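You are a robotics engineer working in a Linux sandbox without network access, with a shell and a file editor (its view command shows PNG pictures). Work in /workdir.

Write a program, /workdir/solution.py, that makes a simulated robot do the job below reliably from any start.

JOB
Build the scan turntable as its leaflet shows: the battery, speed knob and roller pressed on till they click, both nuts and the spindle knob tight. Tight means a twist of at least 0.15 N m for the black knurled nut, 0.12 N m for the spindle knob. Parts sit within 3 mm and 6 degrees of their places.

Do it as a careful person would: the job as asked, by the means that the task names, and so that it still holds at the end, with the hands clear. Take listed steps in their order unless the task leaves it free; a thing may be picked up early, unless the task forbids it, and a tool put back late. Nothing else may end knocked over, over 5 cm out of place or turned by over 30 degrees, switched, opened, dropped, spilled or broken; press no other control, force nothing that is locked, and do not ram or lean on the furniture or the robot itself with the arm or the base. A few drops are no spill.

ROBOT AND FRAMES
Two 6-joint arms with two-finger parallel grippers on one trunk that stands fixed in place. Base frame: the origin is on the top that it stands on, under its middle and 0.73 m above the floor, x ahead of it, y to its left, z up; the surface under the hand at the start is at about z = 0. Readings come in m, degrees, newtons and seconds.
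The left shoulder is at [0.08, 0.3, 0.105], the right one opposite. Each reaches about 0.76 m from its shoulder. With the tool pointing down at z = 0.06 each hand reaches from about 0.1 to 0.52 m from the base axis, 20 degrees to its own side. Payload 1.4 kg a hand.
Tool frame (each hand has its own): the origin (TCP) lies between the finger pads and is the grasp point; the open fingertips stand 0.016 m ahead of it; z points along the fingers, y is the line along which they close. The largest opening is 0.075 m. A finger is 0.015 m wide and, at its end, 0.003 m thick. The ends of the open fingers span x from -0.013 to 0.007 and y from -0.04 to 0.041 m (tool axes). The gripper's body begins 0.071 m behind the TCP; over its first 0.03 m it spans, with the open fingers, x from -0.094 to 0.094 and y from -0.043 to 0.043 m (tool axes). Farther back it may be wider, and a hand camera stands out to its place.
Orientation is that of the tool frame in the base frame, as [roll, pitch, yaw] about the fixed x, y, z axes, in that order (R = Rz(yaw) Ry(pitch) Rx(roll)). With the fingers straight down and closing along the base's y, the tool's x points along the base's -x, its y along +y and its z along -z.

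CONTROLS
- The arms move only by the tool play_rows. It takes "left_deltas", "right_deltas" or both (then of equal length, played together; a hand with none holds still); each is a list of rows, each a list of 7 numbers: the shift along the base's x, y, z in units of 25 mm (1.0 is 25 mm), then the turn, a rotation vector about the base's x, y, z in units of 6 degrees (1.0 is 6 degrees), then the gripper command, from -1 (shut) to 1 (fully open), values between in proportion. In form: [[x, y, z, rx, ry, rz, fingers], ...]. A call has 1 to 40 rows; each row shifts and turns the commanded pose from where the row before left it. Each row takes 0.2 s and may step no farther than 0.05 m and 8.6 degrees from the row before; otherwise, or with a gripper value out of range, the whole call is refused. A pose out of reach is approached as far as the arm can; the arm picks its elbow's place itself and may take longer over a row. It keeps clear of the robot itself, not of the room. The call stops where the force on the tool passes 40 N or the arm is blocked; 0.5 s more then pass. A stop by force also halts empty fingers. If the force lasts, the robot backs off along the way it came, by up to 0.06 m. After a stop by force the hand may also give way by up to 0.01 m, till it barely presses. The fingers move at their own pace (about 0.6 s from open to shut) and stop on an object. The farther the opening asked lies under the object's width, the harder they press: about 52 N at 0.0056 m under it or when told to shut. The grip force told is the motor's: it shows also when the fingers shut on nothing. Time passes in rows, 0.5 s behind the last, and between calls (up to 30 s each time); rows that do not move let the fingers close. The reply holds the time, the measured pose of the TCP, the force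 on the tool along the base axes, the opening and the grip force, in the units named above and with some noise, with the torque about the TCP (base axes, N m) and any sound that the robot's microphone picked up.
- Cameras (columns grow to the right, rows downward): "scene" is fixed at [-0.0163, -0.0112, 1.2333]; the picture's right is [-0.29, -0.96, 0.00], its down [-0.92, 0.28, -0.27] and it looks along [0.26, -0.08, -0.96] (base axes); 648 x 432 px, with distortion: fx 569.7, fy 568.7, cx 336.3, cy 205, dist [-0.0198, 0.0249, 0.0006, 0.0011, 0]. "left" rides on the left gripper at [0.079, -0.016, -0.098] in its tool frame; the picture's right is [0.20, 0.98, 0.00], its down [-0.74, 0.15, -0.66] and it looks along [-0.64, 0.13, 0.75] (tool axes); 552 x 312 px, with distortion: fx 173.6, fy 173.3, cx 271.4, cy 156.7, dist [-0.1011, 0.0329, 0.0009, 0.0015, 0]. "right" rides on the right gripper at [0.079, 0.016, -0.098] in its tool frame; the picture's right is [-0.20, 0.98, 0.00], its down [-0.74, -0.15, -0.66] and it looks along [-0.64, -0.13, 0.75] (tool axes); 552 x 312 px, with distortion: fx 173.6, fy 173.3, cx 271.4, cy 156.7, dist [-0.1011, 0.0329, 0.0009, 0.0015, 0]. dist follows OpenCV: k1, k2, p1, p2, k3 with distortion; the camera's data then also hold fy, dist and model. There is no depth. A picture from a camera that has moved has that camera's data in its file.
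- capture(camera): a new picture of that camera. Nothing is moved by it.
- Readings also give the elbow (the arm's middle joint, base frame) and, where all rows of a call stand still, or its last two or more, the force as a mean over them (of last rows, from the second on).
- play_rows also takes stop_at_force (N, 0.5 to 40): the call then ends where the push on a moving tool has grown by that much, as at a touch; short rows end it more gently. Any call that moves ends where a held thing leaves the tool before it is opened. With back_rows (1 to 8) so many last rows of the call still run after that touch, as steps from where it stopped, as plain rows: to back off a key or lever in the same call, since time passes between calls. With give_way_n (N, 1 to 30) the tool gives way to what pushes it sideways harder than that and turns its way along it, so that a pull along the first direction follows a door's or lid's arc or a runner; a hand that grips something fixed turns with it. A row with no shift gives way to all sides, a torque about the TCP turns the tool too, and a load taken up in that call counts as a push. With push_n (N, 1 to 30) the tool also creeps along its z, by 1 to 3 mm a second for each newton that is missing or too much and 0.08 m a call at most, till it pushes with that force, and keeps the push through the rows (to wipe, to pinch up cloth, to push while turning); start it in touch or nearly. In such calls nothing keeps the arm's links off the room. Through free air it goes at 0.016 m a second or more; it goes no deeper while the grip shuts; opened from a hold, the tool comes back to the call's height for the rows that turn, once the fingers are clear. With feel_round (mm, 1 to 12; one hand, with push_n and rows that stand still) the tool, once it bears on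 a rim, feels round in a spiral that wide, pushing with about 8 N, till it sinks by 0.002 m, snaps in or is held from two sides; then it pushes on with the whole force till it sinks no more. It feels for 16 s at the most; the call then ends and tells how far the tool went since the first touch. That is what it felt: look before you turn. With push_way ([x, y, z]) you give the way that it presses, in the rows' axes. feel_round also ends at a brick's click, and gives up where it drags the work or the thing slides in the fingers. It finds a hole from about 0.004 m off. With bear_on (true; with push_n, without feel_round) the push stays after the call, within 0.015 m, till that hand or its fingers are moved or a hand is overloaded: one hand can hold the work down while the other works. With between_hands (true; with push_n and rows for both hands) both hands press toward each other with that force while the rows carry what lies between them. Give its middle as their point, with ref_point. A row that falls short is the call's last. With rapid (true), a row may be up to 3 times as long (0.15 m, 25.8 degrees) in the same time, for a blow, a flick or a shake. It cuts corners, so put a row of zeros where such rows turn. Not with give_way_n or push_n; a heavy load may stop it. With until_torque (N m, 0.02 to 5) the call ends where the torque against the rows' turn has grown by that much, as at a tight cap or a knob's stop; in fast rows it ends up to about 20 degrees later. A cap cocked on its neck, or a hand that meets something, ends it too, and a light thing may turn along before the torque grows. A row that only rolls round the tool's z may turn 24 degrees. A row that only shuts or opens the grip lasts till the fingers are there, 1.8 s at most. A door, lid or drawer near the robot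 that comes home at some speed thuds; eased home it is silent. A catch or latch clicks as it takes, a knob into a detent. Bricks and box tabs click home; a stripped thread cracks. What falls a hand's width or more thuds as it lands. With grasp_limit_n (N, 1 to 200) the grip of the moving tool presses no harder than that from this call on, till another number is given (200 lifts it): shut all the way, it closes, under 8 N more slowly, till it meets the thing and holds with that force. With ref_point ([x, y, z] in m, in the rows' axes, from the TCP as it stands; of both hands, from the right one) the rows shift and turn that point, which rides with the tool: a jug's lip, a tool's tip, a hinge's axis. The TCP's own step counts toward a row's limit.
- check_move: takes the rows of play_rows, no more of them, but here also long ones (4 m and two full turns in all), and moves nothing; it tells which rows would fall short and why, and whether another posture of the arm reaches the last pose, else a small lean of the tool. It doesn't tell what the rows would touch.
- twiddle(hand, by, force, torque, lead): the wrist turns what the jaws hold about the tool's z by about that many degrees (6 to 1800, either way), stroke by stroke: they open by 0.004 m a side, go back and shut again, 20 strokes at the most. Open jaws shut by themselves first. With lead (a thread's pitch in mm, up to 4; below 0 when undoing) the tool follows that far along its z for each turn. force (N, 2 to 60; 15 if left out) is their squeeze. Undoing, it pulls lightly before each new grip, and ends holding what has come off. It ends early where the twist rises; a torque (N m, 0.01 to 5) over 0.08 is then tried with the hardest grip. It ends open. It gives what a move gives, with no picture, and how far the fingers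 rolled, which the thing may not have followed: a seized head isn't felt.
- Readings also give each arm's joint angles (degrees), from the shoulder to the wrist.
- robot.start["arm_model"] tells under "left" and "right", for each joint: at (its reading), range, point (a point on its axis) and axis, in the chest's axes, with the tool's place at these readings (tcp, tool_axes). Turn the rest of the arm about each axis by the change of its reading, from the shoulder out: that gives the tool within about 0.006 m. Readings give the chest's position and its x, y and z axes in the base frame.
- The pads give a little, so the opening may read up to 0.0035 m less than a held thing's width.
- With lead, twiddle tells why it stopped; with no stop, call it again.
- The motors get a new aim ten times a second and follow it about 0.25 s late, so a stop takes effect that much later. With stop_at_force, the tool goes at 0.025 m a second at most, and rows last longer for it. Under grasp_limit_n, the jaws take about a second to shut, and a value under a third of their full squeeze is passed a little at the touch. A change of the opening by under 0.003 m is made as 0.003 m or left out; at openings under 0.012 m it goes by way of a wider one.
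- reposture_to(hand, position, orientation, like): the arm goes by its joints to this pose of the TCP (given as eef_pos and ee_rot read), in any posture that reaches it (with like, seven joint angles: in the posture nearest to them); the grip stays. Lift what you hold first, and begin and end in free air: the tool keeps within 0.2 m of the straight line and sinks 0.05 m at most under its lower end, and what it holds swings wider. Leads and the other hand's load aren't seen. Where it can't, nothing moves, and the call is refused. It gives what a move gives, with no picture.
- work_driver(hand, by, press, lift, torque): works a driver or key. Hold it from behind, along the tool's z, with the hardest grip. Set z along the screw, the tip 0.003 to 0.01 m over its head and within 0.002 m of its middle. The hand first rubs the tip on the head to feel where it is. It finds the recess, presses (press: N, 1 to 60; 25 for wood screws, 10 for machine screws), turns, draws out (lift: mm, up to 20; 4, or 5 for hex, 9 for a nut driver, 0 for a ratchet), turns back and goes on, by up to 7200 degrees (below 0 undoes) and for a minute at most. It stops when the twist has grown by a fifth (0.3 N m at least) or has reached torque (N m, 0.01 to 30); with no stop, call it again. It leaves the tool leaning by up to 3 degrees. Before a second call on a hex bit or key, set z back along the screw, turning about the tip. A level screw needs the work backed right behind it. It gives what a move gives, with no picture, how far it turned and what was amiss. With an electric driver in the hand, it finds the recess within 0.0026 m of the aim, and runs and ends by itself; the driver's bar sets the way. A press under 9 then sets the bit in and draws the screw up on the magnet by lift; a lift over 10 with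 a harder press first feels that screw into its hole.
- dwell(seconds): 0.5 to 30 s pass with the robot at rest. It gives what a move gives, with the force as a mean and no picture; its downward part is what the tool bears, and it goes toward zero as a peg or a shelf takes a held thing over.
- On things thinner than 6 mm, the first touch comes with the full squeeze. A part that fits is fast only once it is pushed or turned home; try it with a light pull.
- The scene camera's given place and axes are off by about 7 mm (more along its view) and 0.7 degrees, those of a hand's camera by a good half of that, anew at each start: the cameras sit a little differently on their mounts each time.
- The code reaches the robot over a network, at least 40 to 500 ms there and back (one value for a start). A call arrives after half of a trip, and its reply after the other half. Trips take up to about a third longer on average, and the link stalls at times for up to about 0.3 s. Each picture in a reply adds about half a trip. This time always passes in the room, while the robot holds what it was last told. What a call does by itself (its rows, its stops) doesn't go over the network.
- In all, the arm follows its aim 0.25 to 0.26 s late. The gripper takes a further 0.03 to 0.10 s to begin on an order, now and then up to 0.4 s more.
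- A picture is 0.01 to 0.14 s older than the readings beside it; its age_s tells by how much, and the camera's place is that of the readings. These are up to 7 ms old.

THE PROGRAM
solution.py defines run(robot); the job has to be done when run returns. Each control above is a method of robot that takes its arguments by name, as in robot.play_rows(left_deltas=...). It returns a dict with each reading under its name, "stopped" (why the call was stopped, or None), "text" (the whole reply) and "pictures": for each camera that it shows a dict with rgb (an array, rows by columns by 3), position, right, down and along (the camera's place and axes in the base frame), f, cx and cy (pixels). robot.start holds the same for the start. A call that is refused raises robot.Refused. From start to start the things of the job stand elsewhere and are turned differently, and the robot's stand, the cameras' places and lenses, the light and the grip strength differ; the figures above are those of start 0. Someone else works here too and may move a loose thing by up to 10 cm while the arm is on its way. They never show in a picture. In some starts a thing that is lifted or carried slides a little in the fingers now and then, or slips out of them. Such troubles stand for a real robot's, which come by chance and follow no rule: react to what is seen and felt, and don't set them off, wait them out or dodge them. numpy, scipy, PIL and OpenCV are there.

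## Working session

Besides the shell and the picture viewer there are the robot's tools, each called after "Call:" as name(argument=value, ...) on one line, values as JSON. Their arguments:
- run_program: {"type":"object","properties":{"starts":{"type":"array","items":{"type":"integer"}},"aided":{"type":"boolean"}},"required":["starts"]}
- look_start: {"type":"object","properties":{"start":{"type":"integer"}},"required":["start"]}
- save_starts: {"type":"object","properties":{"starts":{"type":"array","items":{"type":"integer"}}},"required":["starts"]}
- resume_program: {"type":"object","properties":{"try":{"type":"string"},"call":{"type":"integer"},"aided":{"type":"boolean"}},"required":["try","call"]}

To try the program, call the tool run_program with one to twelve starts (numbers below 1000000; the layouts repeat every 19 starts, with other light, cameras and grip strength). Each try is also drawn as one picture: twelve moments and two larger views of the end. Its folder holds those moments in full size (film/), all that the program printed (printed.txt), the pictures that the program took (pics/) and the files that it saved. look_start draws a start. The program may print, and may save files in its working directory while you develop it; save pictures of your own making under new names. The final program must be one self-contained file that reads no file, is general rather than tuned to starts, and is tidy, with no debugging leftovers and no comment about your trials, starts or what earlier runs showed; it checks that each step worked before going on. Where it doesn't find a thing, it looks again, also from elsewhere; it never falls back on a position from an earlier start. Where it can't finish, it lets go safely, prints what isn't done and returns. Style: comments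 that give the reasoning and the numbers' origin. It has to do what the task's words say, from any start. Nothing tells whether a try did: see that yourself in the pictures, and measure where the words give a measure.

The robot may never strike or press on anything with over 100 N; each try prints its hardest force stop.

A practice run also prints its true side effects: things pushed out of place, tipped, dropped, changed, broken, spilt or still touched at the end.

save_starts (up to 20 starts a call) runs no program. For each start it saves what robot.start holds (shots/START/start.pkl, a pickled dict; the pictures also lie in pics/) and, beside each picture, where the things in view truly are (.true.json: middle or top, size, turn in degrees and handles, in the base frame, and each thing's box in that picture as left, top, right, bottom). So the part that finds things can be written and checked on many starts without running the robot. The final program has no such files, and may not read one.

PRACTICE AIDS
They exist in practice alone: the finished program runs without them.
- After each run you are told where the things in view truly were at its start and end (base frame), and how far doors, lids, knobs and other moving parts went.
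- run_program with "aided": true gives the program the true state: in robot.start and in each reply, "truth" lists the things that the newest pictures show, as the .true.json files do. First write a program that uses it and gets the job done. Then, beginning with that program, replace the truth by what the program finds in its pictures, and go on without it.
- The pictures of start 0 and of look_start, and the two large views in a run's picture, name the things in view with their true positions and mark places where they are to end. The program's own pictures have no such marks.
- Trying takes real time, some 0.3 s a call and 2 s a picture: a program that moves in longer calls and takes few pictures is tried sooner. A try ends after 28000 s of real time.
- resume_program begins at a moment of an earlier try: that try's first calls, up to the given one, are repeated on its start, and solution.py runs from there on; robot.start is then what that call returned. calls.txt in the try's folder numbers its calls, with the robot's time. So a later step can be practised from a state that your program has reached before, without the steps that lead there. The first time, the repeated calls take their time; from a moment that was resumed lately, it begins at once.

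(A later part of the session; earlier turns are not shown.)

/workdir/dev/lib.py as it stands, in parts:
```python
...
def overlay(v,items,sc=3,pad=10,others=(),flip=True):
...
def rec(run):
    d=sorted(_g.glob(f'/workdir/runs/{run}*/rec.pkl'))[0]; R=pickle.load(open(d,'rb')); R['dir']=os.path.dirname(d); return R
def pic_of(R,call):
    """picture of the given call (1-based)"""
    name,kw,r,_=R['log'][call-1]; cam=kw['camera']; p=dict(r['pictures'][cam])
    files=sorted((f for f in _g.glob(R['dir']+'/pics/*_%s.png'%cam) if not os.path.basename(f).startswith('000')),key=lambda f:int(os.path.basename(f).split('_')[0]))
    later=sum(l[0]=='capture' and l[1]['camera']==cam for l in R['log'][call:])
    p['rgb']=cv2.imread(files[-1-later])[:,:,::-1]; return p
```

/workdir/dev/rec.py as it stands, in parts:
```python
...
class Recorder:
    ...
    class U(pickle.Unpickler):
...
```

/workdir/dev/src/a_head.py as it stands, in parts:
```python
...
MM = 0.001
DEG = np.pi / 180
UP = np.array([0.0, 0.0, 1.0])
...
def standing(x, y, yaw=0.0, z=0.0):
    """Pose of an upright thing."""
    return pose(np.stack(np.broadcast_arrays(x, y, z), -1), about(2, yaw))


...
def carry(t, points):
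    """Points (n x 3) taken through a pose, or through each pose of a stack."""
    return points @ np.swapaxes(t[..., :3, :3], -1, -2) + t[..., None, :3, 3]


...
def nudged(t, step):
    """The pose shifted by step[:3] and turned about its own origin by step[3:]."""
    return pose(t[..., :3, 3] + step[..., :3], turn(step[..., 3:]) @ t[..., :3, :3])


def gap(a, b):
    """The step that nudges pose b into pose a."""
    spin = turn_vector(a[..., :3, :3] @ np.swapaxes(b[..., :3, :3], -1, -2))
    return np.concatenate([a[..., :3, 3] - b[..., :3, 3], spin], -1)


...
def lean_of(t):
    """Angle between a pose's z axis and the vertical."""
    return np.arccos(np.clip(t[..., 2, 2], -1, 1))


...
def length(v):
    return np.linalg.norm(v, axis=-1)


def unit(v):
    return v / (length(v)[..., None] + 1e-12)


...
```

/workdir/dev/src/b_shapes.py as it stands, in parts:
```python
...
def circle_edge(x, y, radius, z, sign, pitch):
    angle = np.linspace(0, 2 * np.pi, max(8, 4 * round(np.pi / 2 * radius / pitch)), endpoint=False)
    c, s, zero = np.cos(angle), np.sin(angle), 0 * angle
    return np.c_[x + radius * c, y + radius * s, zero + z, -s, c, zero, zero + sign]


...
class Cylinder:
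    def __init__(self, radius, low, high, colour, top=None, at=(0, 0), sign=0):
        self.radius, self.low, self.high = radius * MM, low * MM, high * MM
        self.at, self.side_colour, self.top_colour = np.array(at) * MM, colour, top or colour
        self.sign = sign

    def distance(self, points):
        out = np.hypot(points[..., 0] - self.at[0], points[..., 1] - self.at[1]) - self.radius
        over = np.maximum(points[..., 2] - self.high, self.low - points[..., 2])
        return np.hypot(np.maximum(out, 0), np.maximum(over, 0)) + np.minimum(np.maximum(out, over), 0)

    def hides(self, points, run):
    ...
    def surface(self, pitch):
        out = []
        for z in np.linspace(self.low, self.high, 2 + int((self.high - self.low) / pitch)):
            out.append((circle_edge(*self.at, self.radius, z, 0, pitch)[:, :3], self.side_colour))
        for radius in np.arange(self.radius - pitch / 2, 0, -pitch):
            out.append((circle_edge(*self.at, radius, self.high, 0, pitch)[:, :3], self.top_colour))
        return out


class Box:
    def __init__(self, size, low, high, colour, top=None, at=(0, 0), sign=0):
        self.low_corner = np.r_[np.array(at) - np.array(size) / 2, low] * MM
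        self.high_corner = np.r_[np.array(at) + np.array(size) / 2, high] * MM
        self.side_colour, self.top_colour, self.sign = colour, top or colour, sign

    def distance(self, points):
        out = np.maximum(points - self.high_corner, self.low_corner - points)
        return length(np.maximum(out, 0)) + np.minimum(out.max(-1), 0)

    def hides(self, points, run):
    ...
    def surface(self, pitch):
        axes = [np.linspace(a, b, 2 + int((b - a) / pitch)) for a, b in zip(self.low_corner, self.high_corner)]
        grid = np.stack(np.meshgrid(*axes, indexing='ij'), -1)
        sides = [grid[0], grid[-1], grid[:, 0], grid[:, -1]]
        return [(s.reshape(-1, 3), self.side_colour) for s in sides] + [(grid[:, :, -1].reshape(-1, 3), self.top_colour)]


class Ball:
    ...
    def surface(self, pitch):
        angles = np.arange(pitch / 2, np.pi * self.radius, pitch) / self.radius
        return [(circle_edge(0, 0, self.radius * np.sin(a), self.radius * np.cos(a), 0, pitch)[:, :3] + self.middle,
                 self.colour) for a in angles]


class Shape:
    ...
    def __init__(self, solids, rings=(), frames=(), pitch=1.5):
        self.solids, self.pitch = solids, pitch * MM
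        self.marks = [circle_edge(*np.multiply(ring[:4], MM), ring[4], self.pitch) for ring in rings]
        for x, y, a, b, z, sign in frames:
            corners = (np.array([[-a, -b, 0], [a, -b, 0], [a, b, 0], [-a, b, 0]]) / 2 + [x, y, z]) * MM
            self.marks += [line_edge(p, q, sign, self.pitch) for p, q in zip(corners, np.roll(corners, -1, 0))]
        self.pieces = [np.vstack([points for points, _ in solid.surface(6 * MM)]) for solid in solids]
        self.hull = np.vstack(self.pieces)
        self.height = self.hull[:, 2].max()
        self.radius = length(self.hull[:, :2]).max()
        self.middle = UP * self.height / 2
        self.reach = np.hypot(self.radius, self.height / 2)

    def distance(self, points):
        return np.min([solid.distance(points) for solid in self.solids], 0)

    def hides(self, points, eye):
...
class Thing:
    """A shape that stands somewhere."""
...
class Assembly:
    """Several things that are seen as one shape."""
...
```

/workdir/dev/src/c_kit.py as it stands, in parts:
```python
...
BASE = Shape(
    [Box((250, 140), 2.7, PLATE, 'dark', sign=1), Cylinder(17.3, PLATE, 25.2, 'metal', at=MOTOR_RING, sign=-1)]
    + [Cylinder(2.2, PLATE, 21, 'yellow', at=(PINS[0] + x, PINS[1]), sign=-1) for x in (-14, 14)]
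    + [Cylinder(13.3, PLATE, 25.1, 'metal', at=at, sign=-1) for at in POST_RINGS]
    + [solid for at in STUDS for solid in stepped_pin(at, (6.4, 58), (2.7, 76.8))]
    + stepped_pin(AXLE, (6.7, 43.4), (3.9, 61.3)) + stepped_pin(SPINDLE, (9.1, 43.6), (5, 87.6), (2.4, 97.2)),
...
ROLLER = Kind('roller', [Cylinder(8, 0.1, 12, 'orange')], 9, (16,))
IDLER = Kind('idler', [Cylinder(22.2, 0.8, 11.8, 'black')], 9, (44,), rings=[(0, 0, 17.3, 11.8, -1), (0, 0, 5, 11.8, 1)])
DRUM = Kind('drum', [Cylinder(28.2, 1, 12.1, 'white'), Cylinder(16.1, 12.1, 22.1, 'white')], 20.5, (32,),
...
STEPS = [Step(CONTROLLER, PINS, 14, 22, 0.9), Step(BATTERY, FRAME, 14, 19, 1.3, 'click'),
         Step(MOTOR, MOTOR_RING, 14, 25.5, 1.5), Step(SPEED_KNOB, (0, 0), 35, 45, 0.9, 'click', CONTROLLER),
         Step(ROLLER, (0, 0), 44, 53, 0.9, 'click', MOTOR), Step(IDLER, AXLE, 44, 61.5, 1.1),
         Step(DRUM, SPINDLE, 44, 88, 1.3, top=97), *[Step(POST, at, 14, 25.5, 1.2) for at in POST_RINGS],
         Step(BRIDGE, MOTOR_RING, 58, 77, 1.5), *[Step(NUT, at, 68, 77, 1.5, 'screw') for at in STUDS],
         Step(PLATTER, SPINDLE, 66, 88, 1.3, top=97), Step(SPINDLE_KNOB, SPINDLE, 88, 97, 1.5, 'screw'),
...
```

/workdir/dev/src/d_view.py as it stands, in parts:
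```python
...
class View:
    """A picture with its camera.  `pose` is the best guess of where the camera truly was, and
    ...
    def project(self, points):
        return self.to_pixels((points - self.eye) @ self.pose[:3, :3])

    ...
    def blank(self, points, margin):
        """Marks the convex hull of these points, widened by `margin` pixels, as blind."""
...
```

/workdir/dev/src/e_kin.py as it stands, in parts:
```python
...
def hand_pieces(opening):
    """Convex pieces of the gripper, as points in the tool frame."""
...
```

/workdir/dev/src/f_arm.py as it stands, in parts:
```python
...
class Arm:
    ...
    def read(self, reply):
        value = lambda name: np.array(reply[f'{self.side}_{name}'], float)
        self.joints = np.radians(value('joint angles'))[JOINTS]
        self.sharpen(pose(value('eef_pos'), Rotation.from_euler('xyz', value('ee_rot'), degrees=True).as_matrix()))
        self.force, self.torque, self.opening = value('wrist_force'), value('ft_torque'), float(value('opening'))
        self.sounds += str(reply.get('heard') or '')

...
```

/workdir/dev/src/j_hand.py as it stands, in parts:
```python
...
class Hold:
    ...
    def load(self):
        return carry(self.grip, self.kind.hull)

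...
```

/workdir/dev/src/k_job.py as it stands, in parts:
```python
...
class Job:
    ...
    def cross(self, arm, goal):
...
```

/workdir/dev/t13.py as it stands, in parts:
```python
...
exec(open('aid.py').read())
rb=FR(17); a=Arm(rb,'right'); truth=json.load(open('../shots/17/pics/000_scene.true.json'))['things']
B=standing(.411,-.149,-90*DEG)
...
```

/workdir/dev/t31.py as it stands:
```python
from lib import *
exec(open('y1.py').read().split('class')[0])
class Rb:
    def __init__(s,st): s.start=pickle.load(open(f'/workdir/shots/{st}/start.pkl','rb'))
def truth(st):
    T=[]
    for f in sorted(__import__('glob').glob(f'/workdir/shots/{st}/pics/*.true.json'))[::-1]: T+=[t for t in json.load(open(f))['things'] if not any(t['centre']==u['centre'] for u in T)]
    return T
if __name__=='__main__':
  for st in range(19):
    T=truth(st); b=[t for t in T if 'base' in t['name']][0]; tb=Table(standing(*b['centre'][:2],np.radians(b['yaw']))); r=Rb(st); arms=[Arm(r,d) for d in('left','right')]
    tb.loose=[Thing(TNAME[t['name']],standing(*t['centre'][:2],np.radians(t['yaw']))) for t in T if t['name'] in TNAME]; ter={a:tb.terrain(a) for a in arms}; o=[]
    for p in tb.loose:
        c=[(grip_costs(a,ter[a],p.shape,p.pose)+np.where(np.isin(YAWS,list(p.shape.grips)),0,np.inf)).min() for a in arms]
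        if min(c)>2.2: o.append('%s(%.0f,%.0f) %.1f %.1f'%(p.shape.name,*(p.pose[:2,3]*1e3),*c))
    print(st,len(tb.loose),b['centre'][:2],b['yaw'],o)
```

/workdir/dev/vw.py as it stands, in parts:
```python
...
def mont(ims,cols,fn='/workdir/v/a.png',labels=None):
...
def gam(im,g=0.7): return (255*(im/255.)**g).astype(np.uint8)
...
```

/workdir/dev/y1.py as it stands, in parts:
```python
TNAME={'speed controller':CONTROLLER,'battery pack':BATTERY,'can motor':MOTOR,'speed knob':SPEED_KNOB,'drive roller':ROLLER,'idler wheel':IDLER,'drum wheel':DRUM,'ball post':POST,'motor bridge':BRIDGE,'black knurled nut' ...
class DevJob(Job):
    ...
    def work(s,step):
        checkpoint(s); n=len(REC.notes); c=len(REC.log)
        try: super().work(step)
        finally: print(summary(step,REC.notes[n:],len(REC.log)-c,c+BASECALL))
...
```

```bash
cd /workdir/dev; cat > sv.py <<'E'
"""sv.py RUN call call ... : the pictures of these calls with their fits drawn in -> v/a.png"""
from lib import *
KIND={k.name:k for k in (s.kind for s in STEPS)}; KIND['base']=BASE
def tile(R,c,half=62,sc=3,draw=True):
    v=View(pic_of(R,c)); N=[n for n in R['notes'] if n['call']==c and 'cam' in n]; items=[]
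    if not N: return cv2.resize(gam(v.rgb.astype(np.uint8))[::-1,::-1],(2*half*sc,half*sc))
    v.pose=N[0]['cam']
    for p in hand_pieces(N[0]['w']): v.blank(carry(N[0]['tool'],p),1)
    for n in N:
        if n['tag']!='base': items.insert(0,(KIND[n['kind']],n['pose']))
        else: items.append((Assembly(Thing(KIND[k],p) for k,p in n['fitted']),n['pose']))
    im=overlay(v,items,sc,None,flip=False) if draw else cv2.resize(gam(v.rgb.astype(np.uint8)),None,fx=sc,fy=sc,interpolation=cv2.INTER_CUBIC)
    u=(v.project(items[0][1][None,:3,3]+UP*.008)[0]*sc).astype(int); h=half*sc
    im=cv2.copyMakeBorder(im,h,h,h,h,0); return im[max(u[1],0):u[1]+2*h,max(u[0],0):u[0]+2*h][::-1,::-1]
if __name__=='__main__':
    R=rec(sys.argv[1]); C=sys.argv[2:]
    mont([tile(R,abs(int(c)),draw=int(c)>0) for c in C],4,labels=C)
E
python3 sv.py 019_start6 85 92 129 224 228 247 253 267
```

```text
(no output)
```

View /workdir/v/a.png

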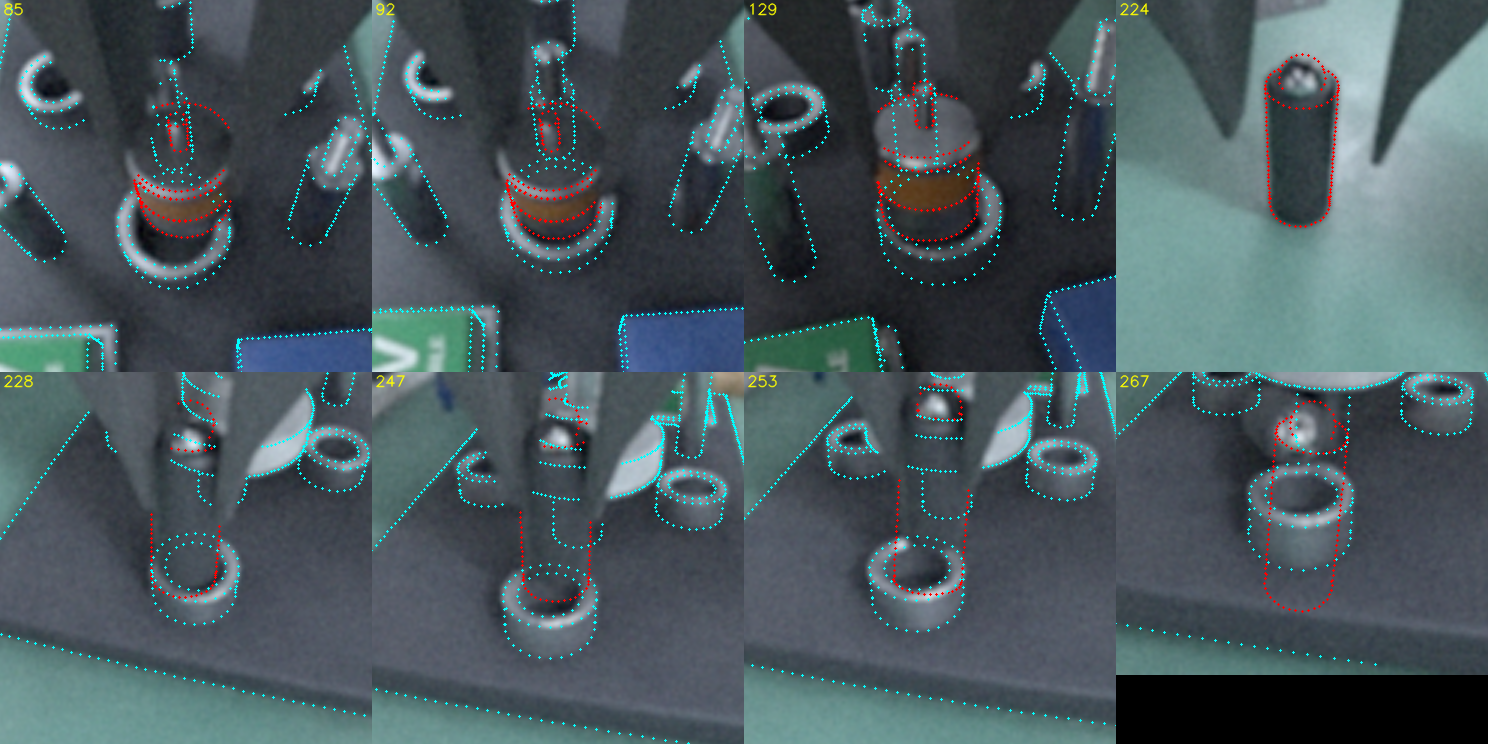

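```bash
cd /workdir/dev; cat > t35.py <<'E'
from lib import *
np.set_printoptions(precision=1)
for run in sys.argv[1:]:
    R=rec(run); print(run); N=R['notes']
    for i,n in enumerate(N):
        if n['tag']=='move':
            M=list(itertools.takewhile(lambda m:m['tag']!='move',N[i+1:])); g=lambda t:[m for m in M if m['tag']==t]
            if not g('held'): continue
            h=g('held')[0]; d=gap(h['pose'],h['guess']); A=h['tool'][:3,:3]; f=unit(A[:,0]*[1,1,0]); B=np.array([f,np.cross(UP,f),UP])
            hv,lo=g('hover')[0],g('low')[0]
            print(h['call'],n['kind'][-6:],n['arm'][0],'t%.0f'%(180-np.degrees(lean_of(n['grip']))),'m %.2f %.2f %.2f %.2f'%(hv['match'],lo['match'],h['m0'],h['match']),'low-hov',B@gap(lo['pose'],hv['pose'])[:3]*1e3,'z%.1f'%(lo['pose'][2,3]*1e3),'d',B@d[:3]*1e3,np.degrees(B@d[3:]),'p',len(g('peck'))-1,'rim',[round(p['at'][2]*1e3,1) for p in g('peck')[1:3]],'end',[round(p['at'][2]*1e3,1) for p in g('sink')[-1:]])
E
python3 t35.py 019_start1 019_start6 019_start9 | sed 's/np.float64//g'
```

```text
019_start1
47 roller l t12 m 0.93 0.92 0.81 0.81 low-hov [0.2 0.3 0. ] z-0.3 d [1.5 0.2 0.8] [ 0.  -0.8  0.6] p 1 rim [(15.0)] end [(14.6)]
69 attery l t18 m 0.95 0.95 0.94 0.94 low-hov [-0.2  0.2  0.5] z-0.4 d [2.1 0.  0.7] [-0.3  0.9  0.5] p 1 rim [(14.6)] end []
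90 motor l t10 m 0.87 0.72 0.87 0.87 low-hov [-0.8 -0.   0. ] z-0.0 d [ 0.5 -0.5  0.1] [-0.1 -2.8  0.1] p 1 rim [(14.5)] end [(13.0)]
108 d knob l t10 m 0.97 0.96 0.93 0.93 low-hov [-0.3  0.4 -0.2] z-1.9 d [-0.4 -0.1  1. ] [-0.  -0.6  0. ] p 6 rim [(43.5), (43.6)] end [(34.4)]
138 roller r t12 m 0.97 0.98 1.00 1.00 low-hov [0.5 0.4 0.2] z1.2 d [-0.8  0.1  0.6] [-0.   0.3  0. ] p 2 rim [(50.6), (44.4)] end [(42.7)]
162 idler l t18 m 0.96 0.93 0.86 0.86 low-hov [-0.3 -0.   0.7] z0.9 d [ 0.7 -0.4  0.5] [-0.2  0.3 -0. ] p 9 rim [(61.3), (61.4)] end [(43.1)]
193 drum r t12 m 0.90 0.89 0.89 0.89 low-hov [-0.5  1.2  0.2] z-0.1 d [-0.1 -0.1  0.6] [-0.9  0.  -0. ] p 1 rim [(78.8)] end [(42.9)]
214 l post r t10 m 0.94 0.89 0.69 0.92 low-hov [-0.7 -0.2  0.2] z-0.3 d [ 3.9  0.1 -1.5] [-0.2 -7.8 -0.4] p 2 rim [(22.5), (16.8)] end [(11.8)]
234 l post r t6 m 0.87 0.87 0.77 0.87 low-hov [0.6 0.6 1.5] z0.1 d [-0.2  0.4 -1.6] [ 0.1 -1.2 -0. ] p 1 rim [(14.9)] end [(10.3)]
253 l post r t10 m 0.96 0.95 0.87 0.87 low-hov [1.  0.1 0.8] z0.6 d [2.5 0.3 0.2] [ 0.3 -3.8 -0. ] p 1 rim [(14.8)] end [(13.0)]
273 bridge r t12 m 0.96 0.94 0.86 0.86 low-hov [ 0.2 -0.3  0.8] z0.3 d [ 1.3 -0.2  1.4] [ 0.3 -0.8 -0.3] p 3 rim [(74.0), (78.4)] end [(59.2)]
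019_start6
47 roller l t24 m 0.87 0.77 0.89 0.89 low-hov [0.5 0.5 0.5] z3.7 d [2.1 0.1 0.4] [ 0.4 -0.7  0.3] p 1 rim [(15.2)] end [(14.9)]
66 attery r t12 m 0.83 0.79 0.73 0.73 low-hov [0.1 1.  0.5] z0.9 d [ 0.9 -1.   1.2] [-1.2  0.1  0.8] p 2 rim [(19.6), (16.4)] end []
85 motor l t10 m 0.72 0.66 0.76 0.76 low-hov [-1.   0.8 -0.2] z-0.6 d [ 1.1 -0.7  0.7] [ 0.2 -4.   0.1] p 12 rim [(26.3), (26.1)] end []
129 motor r t12 m 0.71 0.53 0.74 0.74 low-hov [-0.1 -0.3  1. ] z2.1 d [ 0.3  0.2 -1.2] [-0.1 -3.5  0. ] p 1 rim [(21.1)] end [(14.3)]
148 d knob l t24 m 0.95 0.99 0.69 0.69 low-hov [ 1.3 -0.5  0.3] z1.7 d [ 0.3 -0.   0.4] [-0.1  0.5 -0. ] p 3 rim [(43.2), (43.1)] end [(36.1)]
170 roller r t12 m 0.89 0.95 0.81 0.81 low-hov [-0.   0.4  0.4] z-1.1 d [-0.5  0.2  0.9] [ 0.1  0.2 -0. ] p 1 rim [(43.5)] end [(42.4)]
189 idler l t18 m 0.91 0.92 0.76 0.76 low-hov [ 1.6 -0.6  0.2] z2.6 d [ 0.7 -0.4 -0.3] [ 0.  -0.2 -0. ] p 1 rim [(48.8)] end [(42.6)]
207 drum l t18 m 0.84 0.83 0.83 0.83 low-hov [ 0.5 -0.1 -0. ] z0.8 d [1.6 0.1 0.3] [ 0.2 -1.9  0. ] p 1 rim [(78.3)] end [(43.9)]
228 l post l t12 m 0.90 0.89 0.53 0.75 low-hov [-0.5  0.1  0.5] z-0.7 d [7.5 0.  5. ] [ 1.  -9.6  1.3] p 18 rim [(27.2), (26.8)] end [(18.3)]
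280 l post r t18 m 0.95 0.83 0.76 0.76 low-hov [-0.4  0.3  1.4] z-1.7 d [ 2.9 -0.3 -0.8] [-0.4 -2.2 -0. ] p 1 rim [(16.1)] end [(11.9)]
299 l post r t10 m 0.87 0.86 0.73 0.73 low-hov [-0.3  0.5  0.5] z-1.1 d [0.4 0.3 0.3] [-0.2 -0.5 -0. ] p 1 rim [(14.4)] end [(13.4)]
318 bridge l t18 m 0.70 0.72 0.68 0.68 low-hov [ 0.2 -1.7  0.7] z0.7 d [1.  0.2 0.6] [-0.6 -0.4 -0.4] p 1 rim [(62.2)] end [(58.6)]
336 nut r t18 m 0.82 0.80 0.62 0.62 low-hov [-0.4  0.5  0.4] z0.7 d [-0.2 -0.   0.2] [-0.2 -1.6 -0. ] p 8 rim [(75.3), (75.5)] end []
019_start9
47 roller l t12 m 0.92 0.92 0.84 0.84 low-hov [-0.   0.5  0.1] z-0.6 d [1.3 0.  1.8] [ 0.2 -0.   0.3] p 1 rim [(14.3)] end [(13.8)]
65 attery l t12 m 0.92 0.95 0.87 0.87 low-hov [-0.7 -0.6 -0.1] z-1.4 d [1.4 0.1 1. ] [0.  1.2 0.3] p 1 rim [(14.4)] end [(13.5)]
83 motor r t18 m 0.69 0.66 0.87 0.87 low-hov [-0.6  0.3 -0.5] z0.0 d [-0.3  0.2 -1.7] [-0.3  0.9 -0. ] p 1 rim [(14.4)] end [(13.6)]
101 d knob l t12 m 0.99 0.98 0.83 0.83 low-hov [-0.4 -0.2 -0.1] z0.1 d [ 1.3 -0.2  0.2] [-0.1  0.1 -0. ] p 1 rim [(35.5)] end [(35.0)]
121 roller r t12 m 0.96 0.98 0.86 0.86 low-hov [-0.1  0.8  1.2] z1.1 d [-0.1  0.3  0.2] [0.  0.3 0. ] p 2 rim [(50.0), (45.9)] end [(42.5)]
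141 idler l t36 m 0.95 0.92 0.85 0.85 low-hov [-0.1 -0.3  0.6] z1.2 d [ 1.4 -0.4 -0.2] [-0.4 -0.5 -0.1] p 4 rim [(59.9), (59.6)] end [(43.1)]
163 drum l t24 m 0.86 0.86 0.77 0.77 low-hov [0.2 0.  0.5] z0.1 d [ 1.7 -0.3  0.3] [ 0.  -1.4  0. ] p 7 rim [(86.9), (88.3)] end [(44.7)]
195 l post r t10 m 0.93 0.91 0.86 0.86 low-hov [0.9 1.2 0.4] z0.1 d [1.2 0.2 0.3] [-0.2 -1.  -0. ] p 4 rim [(24.3), (24.8)] end [(12.4)]
216 l post r t12 m 0.95 0.91 0.77 0.91 low-hov [0.  0.4 0.2] z-1.8 d [ 2.7 -0.3 -1.9] [-0.5 -5.4 -0.1] p 1 rim [(12.9)] end [(9.0)]
235 l post r t10 m 0.96 0.92 0.70 0.87 low-hov [-1.  -0.7  0.9] z0.6 d [ 5.8 -0.3 -3.2] [ -1.5 -12.4  -1.5] p 1 rim [(20.0)] end [(8.9)]
```

```bash
cd /workdir/dev; ls /workdir/runs | tail -4; python3 sh.py 019_start6 325 454 | cut -c1-130 | head -60
```

```text
018_start5
019_start1
019_start6
019_start9
325 base 0.71 1559 [404.2   1.1   0.1] [-0.1  0.1 88.5]
325 inspect 0.87 265 [-0.2  0.   1.3] [0.9 1.6 0.2]
328 move nut right 3.1 None tilt 18 [ 185. -107.    0.]
330 hover 0.82 [ 183.6 -107.2    0.3] lean 0.1 d [-1.4 -0.2  0.3] [0.1 0.1 0. ]
332 low 0.80 [ 184.2 -107.5    0.7] lean 0.3
336 held 0.62 [445.5 -31.   86.9] lean 1.7 d [0.2 0.1 0.2] [-0.6  1.5 -0. ] w 20.7
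336 base 0.75 1525 [403.8  -1.3  -0.2] [ 0.1  0.4 88.1]
337 peck [0. 0.] [-0.4 -0.5 76.9] h 76.9 [3.  1.4 0.9]
338 peck [ 2.  -3.5] [-0.1 -1.7 75.3] h 75.3 [4.1 0.9 6. ]
339 peck [-1.1 -0.3] [-0.7 -0.5 75.5] h 76.6 [3.4 4.  5.8]
340 peck [-1.8 -0.7] [-0.7 -0.5 75.3] h 76.7 [1.8 1.9 5.2]
341 peck [-2.7 -1. ] [-0.9 -0.6 75.3] h 76.9 [0.9 1.7 5.7]
342 peck [-2.8 -1.4] [-5.7 -3.6 78.8] h 80.5 [2.  2.8 4.2]
344 held 0.68 [451.5 -29.7  83.2] lean 0.4 d [ 0.4  0.  -0.3] [ 0.   0.4 -0. ] w 20.7
344 base 0.77 1466 [403.6  -0.7   0.3] [ 0.1  0.3 88.3]
345 peck [-2.7 -1. ] [-4.8 -1.2 77.6] h 79.2 [2.2 1.8 5.8]
346 peck [-2.1 -0.8] [-3.4 -0.7 77.5] h 78.7 [0.8 1.6 6. ]
347 peck [0.8 0.5] [-1.2 -0.2 74.6] h 74.7 [3.9 2.1 5.1]
348 base 0.75 1437 [403.5  -0.4   0.6] [ 0.1  0.2 88.3]
349 stroke stopped in row 4 (ri T 0.00 r -7 [0.  0.3 0.2] [ 1.1 -0.1  6.2] w 20.7
350 creep T 0.07 -11
351 creep T 0.02 -15
352 creep T 0.07 -19
353 creep T 0.02 -23
354 creep T 0.09 -27
355 creep T 0.00 -31
356 creep T 0.05 -35
358 stroke stopped in row 23 (r T 0.03 r -28 [1.3 0.6 1.7] [0.5 0.9 6.8] w 20.4
359 creep T 0.00 -32
360 creep T 0.02 -36
361 creep T 0.02 -40
362 creep T 0.02 -44
363 creep T 0.06 -48
364 creep T 0.08 -52
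365 creep T 0.01 -56
367 stroke stopped in row 28 (r T -0.01 r -56 [ 0.8 -1.4  0. ] [0.8 2.1 6.1] w 20.4
369 stroke stopped in row 3 (ri T -0.02 r 70 [-1.1 -1.1 -2.2] [ 1.1 -0.7  6.9] w 20.7
370 creep T 0.09 66
371 creep T -0.01 62
372 creep T 0.00 58
373 creep T 0.03 54
374 creep T 0.04 50
375 creep T 0.07 46
376 creep T 0.03 42
378 stroke None T 0.02 r -59 [-1.5 -0.7  0.9] [1.2 2.6 7.5] w 20.4
380 base 0.69 1319 [403.6  -1.1   0.9] [ 0.1  0.2 88.5]
381 stroke None T 0.07 r -59 [-5.  -5.   0.3] [1.5 2.2 4.5] w 20.7
383 stroke stopped in row 4 (ri T -0.02 r 70 [-2.  -1.7 -2.5] [ 1.4 -0.4  4.6] w 20.7
384 creep T 0.05 66
385 creep T 0.03 62
386 creep T 0.05 58
387 creep T 0.07 54
388 creep T 0.03 50
389 creep T 0.06 46
390 creep T 0.01 42
392 stroke stopped in row 4 (ri T 0.01 r 69 [-2.4 -1.4 -0.4] [ 0.4 -1.2  6.4] w 20.7
393 creep T 0.05 65
394 creep T 0.02 61
395 creep T 0.02 57
396 creep T 0.04 53
```

```bash
cd /workdir/dev; python3 sh.py 019_start6 396 472 stroke inspect hover setback move| cut -c1-110 | head -24;  python3 sh.py 019_start6 440 454 creep | tr '\n' ' '; python3 - <<'E'
from lib import *
R=rec('019_start6')
for c in 349,358: print(R['log'][c-1][2]['stopped'], len(R['log'][c-1][1]['right_deltas']))
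E
```

```text
401 stroke None T 0.07 r -59 [-2.8 -1.1  0.1] [2.2 3.7 3.7] w 20.7
403 stroke None T 0.05 r -59 [-6.8 -4.3 -0.4] [1.1 2.5 5.5] w 20.4
406 stroke stopped in row 3 (ri T -0.02 r 70 [-2.1 -0.2 -0.6] [ 0.7 -0.8  4.7] w 20.4
415 stroke None T 0.05 r -60 [-0.9 -0.8  0.4] [1.3 2.  4.8] w 20.4
417 stroke None T 0.03 r -59 [-0.1  0.5  0.4] [1.3 2.7 5.6] w 20.7
419 stroke None T 0.02 r -59 [0.9 0.6 2. ] [1.9 2.9 3.9] w 20.7
421 stroke None T 0.07 r -59 [-1.9 -2.   1.2] [1.4 2.5 2.4] w 20.4
424 stroke None T 0.03 r -59 [1.5 1.7 1.6] [2.  2.9 2.9] w 20.7
426 stroke stopped in row 28 (r T 0.00 r -50 [0.7 0.6 0.5] [1.  2.4 5. ] w 20.7
430 stroke None T 0.03 r -59 [-4.4 -2.7 -0.1] [2.4 4.7 0.9] w 20.4
432 stroke None T 0.03 r -59 [-3.1 -1.9  0.3] [1.4 3.2 3.2] w 20.4
434 stroke stopped in row 4 (ri T -0.01 r 68 [-1.8 -2.5  0.6] [1.  0.1 1.7] w 20.7
444 stroke None T 0.08 r -59 [-3.3 -2.2 -0.6] [1.6 3.1 2.7] w 20.7
446 stroke stopped in row 18 (r T 0.06 r -6 [ 0.1  0.2 -0.2] [0.5 2.3 2.2] w 20.7
454 inspect 0.66 101 [-0.1  0.6  0.5] [ 1.9 -0.2 -0. ]
457 move nut left 2.2 None tilt 12 [ 182. -107.    0.]
459 hover 0.04 [ 183.1 -110.6    0.5] lean 0.0 d [ 1.1 -3.6  0.5] [0. 0. 0.]
459 setback the nut is not where it was seen
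464 setback no loose nut is in sight
465 setback no loose nut is in sight
466 setback no loose nut is in sight
467 setback no loose nut is in sight
468 setback no loose nut is in sight
469 setback no loose nut is in sight
440 creep T 0.02 44 441 creep T 0.03 40 447 creep T 0.17 -10 448 creep T 0.20 -14 449 creep T 0.25 -18 450 creep T 0.34 -22 stopped in row 4 (right hand): the torque grew by the amount asked; the commanded pose is now the measured one 14
stopped in row 23 (right hand): the torque grew by the amount asked; the commanded pose is now the measured one 28
```

Call:
save_starts(starts=[100,101,102,103,104,105,106,107,108,109,110,111,112,113,114,115,116,117,118])

```text
shots/100: start.pkl, pics/000_scene.true.json, pics/000_right.true.json, pics/000_left.true.json
shots/101: start.pkl, pics/000_scene.true.json, pics/000_right.true.json, pics/000_left.true.json
shots/102: start.pkl, pics/000_scene.true.json, pics/000_right.true.json, pics/000_left.true.json
shots/103: start.pkl, pics/000_scene.true.json, pics/000_right.true.json, pics/000_left.true.json
shots/104: start.pkl, pics/000_scene.true.json, pics/000_right.true.json, pics/000_left.true.json
shots/105: start.pkl, pics/000_scene.true.json, pics/000_right.true.json, pics/000_left.true.json
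shots/106: start.pkl, pics/000_scene.true.json, pics/000_right.true.json, pics/000_left.true.json
shots/107: start.pkl, pics/000_scene.true.json, pics/000_right.true.json, pics/000_left.true.json
shots/108: start.pkl, pics/000_scene.true.json, pics/000_right.true.json, pics/000_left.true.json
shots/109: start.pkl, pics/000_scene.true.json, pics/000_right.true.json, pics/000_left.true.json
shots/110: start.pkl, pics/000_scene.true.json, pics/000_right.true.json, pics/000_left.true.json
shots/111: start.pkl, pics/000_scene.true.json, pics/000_right.true.json, pics/000_left.true.json
shots/112: start.pkl, pics/000_scene.true.json, pics/000_right.true.json, pics/000_left.true.json
shots/113: start.pkl, pics/000_scene.true.json, pics/000_right.true.json, pics/000_left.true.json
shots/114: start.pkl, pics/000_scene.true.json, pics/000_right.true.json, pics/000_left.true.json
shots/115: start.pkl, pics/000_scene.true.json, pics/000_right.true.json, pics/000_left.true.json
shots/116: start.pkl, pics/000_scene.true.json, pics/000_right.true.json, pics/000_left.true.json
shots/117: start.pkl, pics/000_scene.true.json, pics/000_right.true.json, pics/000_left.true.json
shots/118: start.pkl, pics/000_scene.true.json, pics/000_right.true.json, pics/000_left.true.json
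```

```bash
cd /workdir/dev
cat > t36.py <<'E'
from lib import *
ims=[]
for run,c in ('019_start6',None),('019_start9',None):
    R=rec(run); c=[i+1 for i,l in enumerate(R['log']) if l[0]=='capture' and l[1]['camera']=='scene'][0]; ims.append(pic_of(R,c)['rgb'])
for st in 16,13: ims.append(pickle.load(open(f'/workdir/shots/{st}/start.pkl','rb'))['pictures']['scene']['rgb'])
mont([np.asarray(i,np.uint8) for i in ims],2)
E
python3 t36.py
```

```text
(no output)
```

View /workdir/v/a.png

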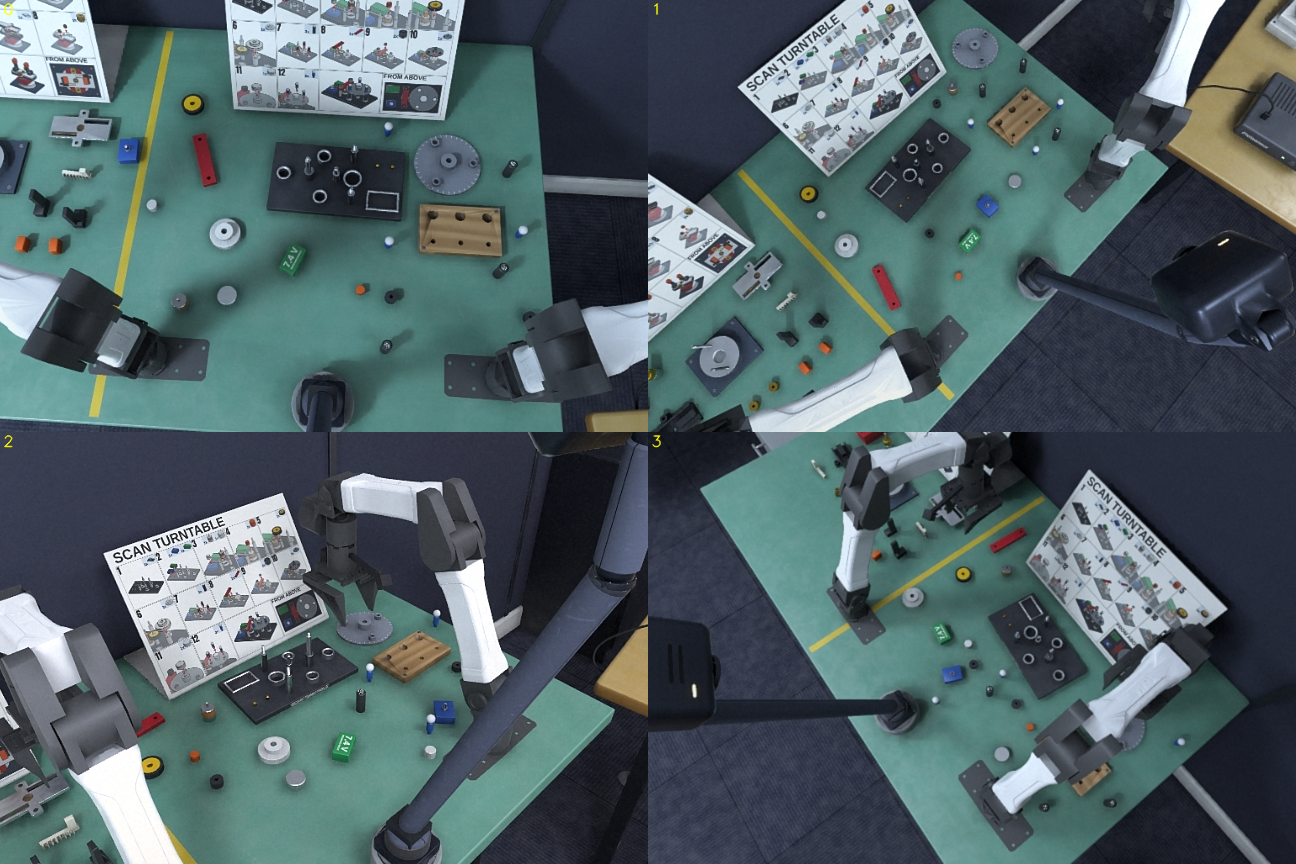

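```bash
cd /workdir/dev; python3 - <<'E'
def sub(f,a,b):
    s=open('src/'+f).read(); assert s.count(a)==1,(f,a,s.count(a)); open('src/'+f,'w').write(s.replace(a,b))
f='b_shapes.py'
sub(f,'''    def __init__(self, radius, low, high, colour, top=None, at=(0, 0), sign=0):
        self.radius, self.low, self.high = radius * MM, low * MM, high * MM
        self.at, self.side_colour, self.top_colour = np.array(at) * MM, colour, top or colour
        self.sign = sign

    def distance(self, points):
        out = np.hypot(points[..., 0] - self.at[0], points[..., 1] - self.at[1]) - self.radius
        over = np.maximum(points[..., 2] - self.high, self.low - points[..., 2])
        return np.hypot(np.maximum(out, 0), np.maximum(over, 0)) + np.minimum(np.maximum(out, over), 0)
''','''    def __init__(self, radius, low, high, colour, at=(0, 0), sign=0):
        self.radius, self.low, self.high = radius * MM, low * MM, high * MM
        self.at, self.colour, self.sign = np.array(at) * MM, colour, sign
''')
sub(f,'''        out = []
        for z in np.linspace(self.low, self.high, 2 + int((self.high - self.low) / pitch)):
            out.append((circle_edge(*self.at, self.radius, z, 0, pitch)[:, :3], self.side_colour))
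        for radius in np.arange(self.radius - pitch / 2, 0, -pitch):
            out.append((circle_edge(*self.at, radius, self.high, 0, pitch)[:, :3], self.top_colour))
        return out
''','''        levels = np.linspace(self.low, self.high, 2 + int((self.high - self.low) / (3 * pitch)))
        return np.vstack([circle_edge(*self.at, self.radius, z, 0, pitch)[:, :3] for z in levels])
''')
sub(f,'''    def __init__(self, size, low, high, colour, top=None, at=(0, 0), sign=0):
        self.low_corner = np.r_[np.array(at) - np.array(size) / 2, low] * MM
        self.high_corner = np.r_[np.array(at) + np.array(size) / 2, high] * MM
        self.side_colour, self.top_colour, self.sign = colour, top or colour, sign

    def distance(self, points):
        out = np.maximum(points - self.high_corner, self.low_corner - points)
        return length(np.maximum(out, 0)) + np.minimum(out.max(-1), 0)
''','''    def __init__(self, size, low, high, colour, sign=0):
        self.low_corner, self.high_corner = np.r_[-np.array(size) / 2, low] * MM, np.r_[np.array(size) / 2, high] * MM
        self.colour, self.sign = colour, sign
''')
sub(f,'''        axes = [np.linspace(a, b, 2 + int((b - a) / pitch)) for a, b in zip(self.low_corner, self.high_corner)]
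        grid = np.stack(np.meshgrid(*axes, indexing='ij'), -1)
        sides = [grid[0], grid[-1], grid[:, 0], grid[:, -1]]
        return [(s.reshape(-1, 3), self.side_colour) for s in sides] + [(grid[:, :, -1].reshape(-1, 3), self.top_colour)]
''','''        axes = [np.linspace(a, b, 2 + int((b - a) / (2 * pitch))) for a, b in zip(self.low_corner, self.high_corner)]
        grid = np.stack(np.meshgrid(*axes, indexing='ij'), -1)
        return np.vstack([side.reshape(-1, 3) for side in (grid[0], grid[-1], grid[:, 0], grid[:, -1])])
''')
sub(f,'''    def distance(self, points):
        return length(points - self.middle) - self.radius

''','')
sub(f,'''        return [(circle_edge(0, 0, self.radius * np.sin(a), self.radius * np.cos(a), 0, pitch)[:, :3] + self.middle,
                 self.colour) for a in angles]
''','''        return np.vstack([circle_edge(0, 0, self.radius * np.sin(a), self.radius * np.cos(a), 0, pitch)[:, :3]
                          for a in angles]) + self.middle
''')
sub(f,"[np.vstack([points for points, _ in solid.surface(6 * MM)]) for solid in solids]","[solid.surface(4 * MM) for solid in solids]  # Points on each solid's sides.")
sub(f,'''        self.middle = UP * self.height / 2
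        self.reach = np.hypot(self.radius, self.height / 2)

    def distance(self, points):
        return np.min([solid.distance(points) for solid in self.solids], 0)
''','''        self.middle = UP * self.height / 2
''')
sub('c_kit.py',"[Cylinder(22.2, 0.8, 11.8, 'black')], 9, (44,), rings=[(0, 0, 17.3, 11.8, -1), (0, 0, 5, 11.8, 1)])","[Cylinder(22.2, 0.8, 11.8, 'black'), Cylinder(17.3, 11, 11.8, 'yellow', sign=-1)], 9, (44,),\n             rings=[(0, 0, 5, 11.8, 1)])")
E
grep -n "distance\|\.reach\b" src/*.py | grep -v "terrain.distance\|distances" | cut -c1-140
cat > t37.py <<'E'
"""colours of the parts' faces relative to the mat, from the scene pictures with truth"""
from t31 import *
import glob
def shots():
    for d in sorted(glob.glob('/workdir/shots/*'),key=lambda d:int(d.split('/')[-1])):
        st=int(d.split('/')[-1]); S=pickle.load(open(d+'/start.pkl','rb')); yield st,View(S['pictures']['scene']),json.load(open(d+'/pics/000_scene.true.json'))['things']
def true_cam(v,T):
    P=[];U=[]
    for t in T:
        if t['name'] in TNAME and t['tilt']<3 and min(t['box'])>1 and t['box'][2]<645 and t['box'][3]<429: P.append(t); U.append([(t['box'][0]+t['box'][2])/2-.5,(t['box'][1]+t['box'][3])/2-.5])
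    H=[carry(standing(*t['centre'][:2],np.radians(t['yaw'])),TNAME[t['name']].hull) for t in P]
    def f(x):
        v.pose=nudged(v.told,x*np.repeat([.007,.7*DEG],3)); return np.r_[(np.array([(v.project(h).min(0)+v.project(h).max(0))/2 for h in H])-U).ravel()/.5,x]
    r=least_squares(f,np.zeros(6),loss='cauchy'); f(r.x); return r
if __name__=='__main__':
  out={}; mats=[]
  for st,v,T in shots():
    r=true_cam(v,T); L=np.log(v.rgb+12); green=(L[...,1]-L[...,0]>.15)&(L[...,1]-L[...,2]>.0)&(L[...,1]-L[...,2]<.3); mat=np.median(L[green],0); mats.append(np.exp(mat)-12); t_=L-mat
    for t in T:
        if t['name'] not in TNAME or t['tilt']>3: continue
        k=TNAME[t['name']]; pl=standing(*t['centre'][:2],np.radians(t['yaw'])); u=v.project(carry(pl,k.hull))
        if np.abs(np.r_[u.min(0),u.max(0)]-t['box']).max()>2.5: continue
        lab=np.zeros((432*4,648*4),np.uint8)
        for i,(s,p) in enumerate(zip(k.solids,k.pieces)):
            for j,q in enumerate([p,p[p[:,2]>p[:,2].max()-1e-6]][:1 if isinstance(s,Ball) else 2]): cv2.fillConvexPoly(lab,cv2.convexHull(((v.project(carry(pl,q))+.5)*4-.5).round().astype(np.int32)),1+2*i+j)
        for l in np.unique(lab)[1:]:
            m=cv2.resize((lab==l).astype(np.float32),(648,432),interpolation=cv2.INTER_AREA); m=cv2.GaussianBlur(m,(0,0),.6)>.85
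            if m.sum()>1: out.setdefault((k.name[-7:],k.solids[(l-1)//2].colour,'side' if l%2 else 'top'),[]).append(np.median(t_[m],0))
  print(np.percentile(mats,[0,50,100],axis=0).round())
  F=np.array([[1/3,1/3,1/3],[1,-1,0],[0,-1,1]])
  for k,c in out.items():
    c=np.array(c)@F.T
    if len(c)>4: print(*k,len(c),np.median(c,0),np.percentile(c,84,axis=0)/2-np.percentile(c,16,axis=0)/2)
E
python3 t37.py
```

```text
src/e_kin.py:160:    def distance(self, points):
src/f_arm.py:211:        yaw, tilt, bank, slant, distance = (axis.ravel() for axis in grid)
src/f_arm.py:213:        sight = distance[:, None] * np.c_[-np.sin(slant * DEG), 0 * slant, np.cos(slant * DEG)] + self.mount[:3, 3]Traceback (most recent call last):
  File "/workdir/dev/t37.py", line 18, in <module>
    r=true_cam(v,T); L=np.log(v.rgb+12); green=(L[...,1]-L[...,0]>.15)&(L[...,1]-L[...,2]>.0)&(L[...,1]-L[...,2]<.3); mat=np.median(L[green],0); mats.append(np.exp(mat)-12); t_=L-mat
  File "/workdir/dev/t37.py", line 10, in true_cam
    if t['name'] in TNAME and t['tilt']<3 and min(t['box'])>1 and t['box'][2]<645 and t['box'][3]<429: P.append(t); U.append([(t['box'][0]+t['box'][2])/2-.5,(t['box'][1]+t['box'][3])/2-.5])
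                                                  ~^^^^^^^
KeyError: 'box'
```

```bash
cd /workdir/dev; sed -i "s/^def true_cam(v,T):/def true_cam(v,T):\n    T=[t for t in T if 'box' in t]/; s/if t\['name'\] not in TNAME or t\['tilt'\]>3: continue/if t['name'] not in TNAME or t['tilt']>3 or 'box' not in t: continue/" t37.py; python3 t37.py
```

```text
[[ 62.  95.  89.]
 [ 89. 132. 121.]
 [115. 168. 157.]]
troller blue top 33 [-0.26 -0.05  0.64] [0.09 0.03 0.02]
motor metal top 37 [-0.07  0.29  0.12] [0.18 0.02 0.01]
idler black top 25 [-0.99  0.27 -0.35] [0.19 0.04 0.14]
idler yellow top 27 [-0.05  0.5  -1.12] [0.14 0.01 0.07]
drum white top 74 [0.43 0.31 0.1 ] [0.12 0.01 0.01]
ll post dark side 88 [-0.83  0.16  0.08] [0.15 0.04 0.02]
ll post metal side 90 [0.01 0.3  0.09] [0.13 0.02 0.02]
bridge red top 28 [-0.38  1.41  0.23] [0.11 0.08 0.02]
platter grey top 80 [-0.31  0.28  0.17] [0.26 0.02 0.02]
platter grey side 34 [-0.36  0.28  0.18] [0.19 0.02 0.02]
battery green side 29 [-0.66 -0.49 -0.3 ] [0.18 0.1  0.05]
battery green top 37 [-0.2  -0.28 -0.24] [0.13 0.08 0.03]
ed knob white top 36 [0.54 0.31 0.1 ] [0.06 0.01 0.01]
roller orange top 37 [-0.15  0.98 -0.41] [0.09 0.03 0.03]
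troller blue side 20 [-0.67 -0.13  0.5 ] [0.14 0.04 0.07]
motor metal side 11 [-0.53  0.08 -0.  ] [0.12 0.08 0.03]
motor orange side 18 [-0.46  0.52 -0.23] [0.15 0.08 0.07]
idler black side 16 [-1.32  0.07  0.05] [0.16 0.06 0.05]
ll post dark top 27 [-0.68  0.19  0.1 ] [0.13 0.04 0.03]
ker peg blue side 75 [-0.52 -0.13  0.53] [0.15 0.07 0.08]
ker peg white side 94 [0.56 0.3  0.13] [0.06 0.01 0.01]
ed knob white side 16 [0.02 0.25 0.08] [0.19 0.03 0.02]
roller orange side 7 [-0.62  0.88 -0.33] [0.14 0.09 0.04]
drum white side 21 [0.07 0.28 0.09] [0.15 0.03 0.01]
nut black side 13 [-0.99  0.09  0.08] [0.14 0.07 0.03]
nut black top 19 [-0.72  0.25  0.14] [0.07 0.01 0.01]
```

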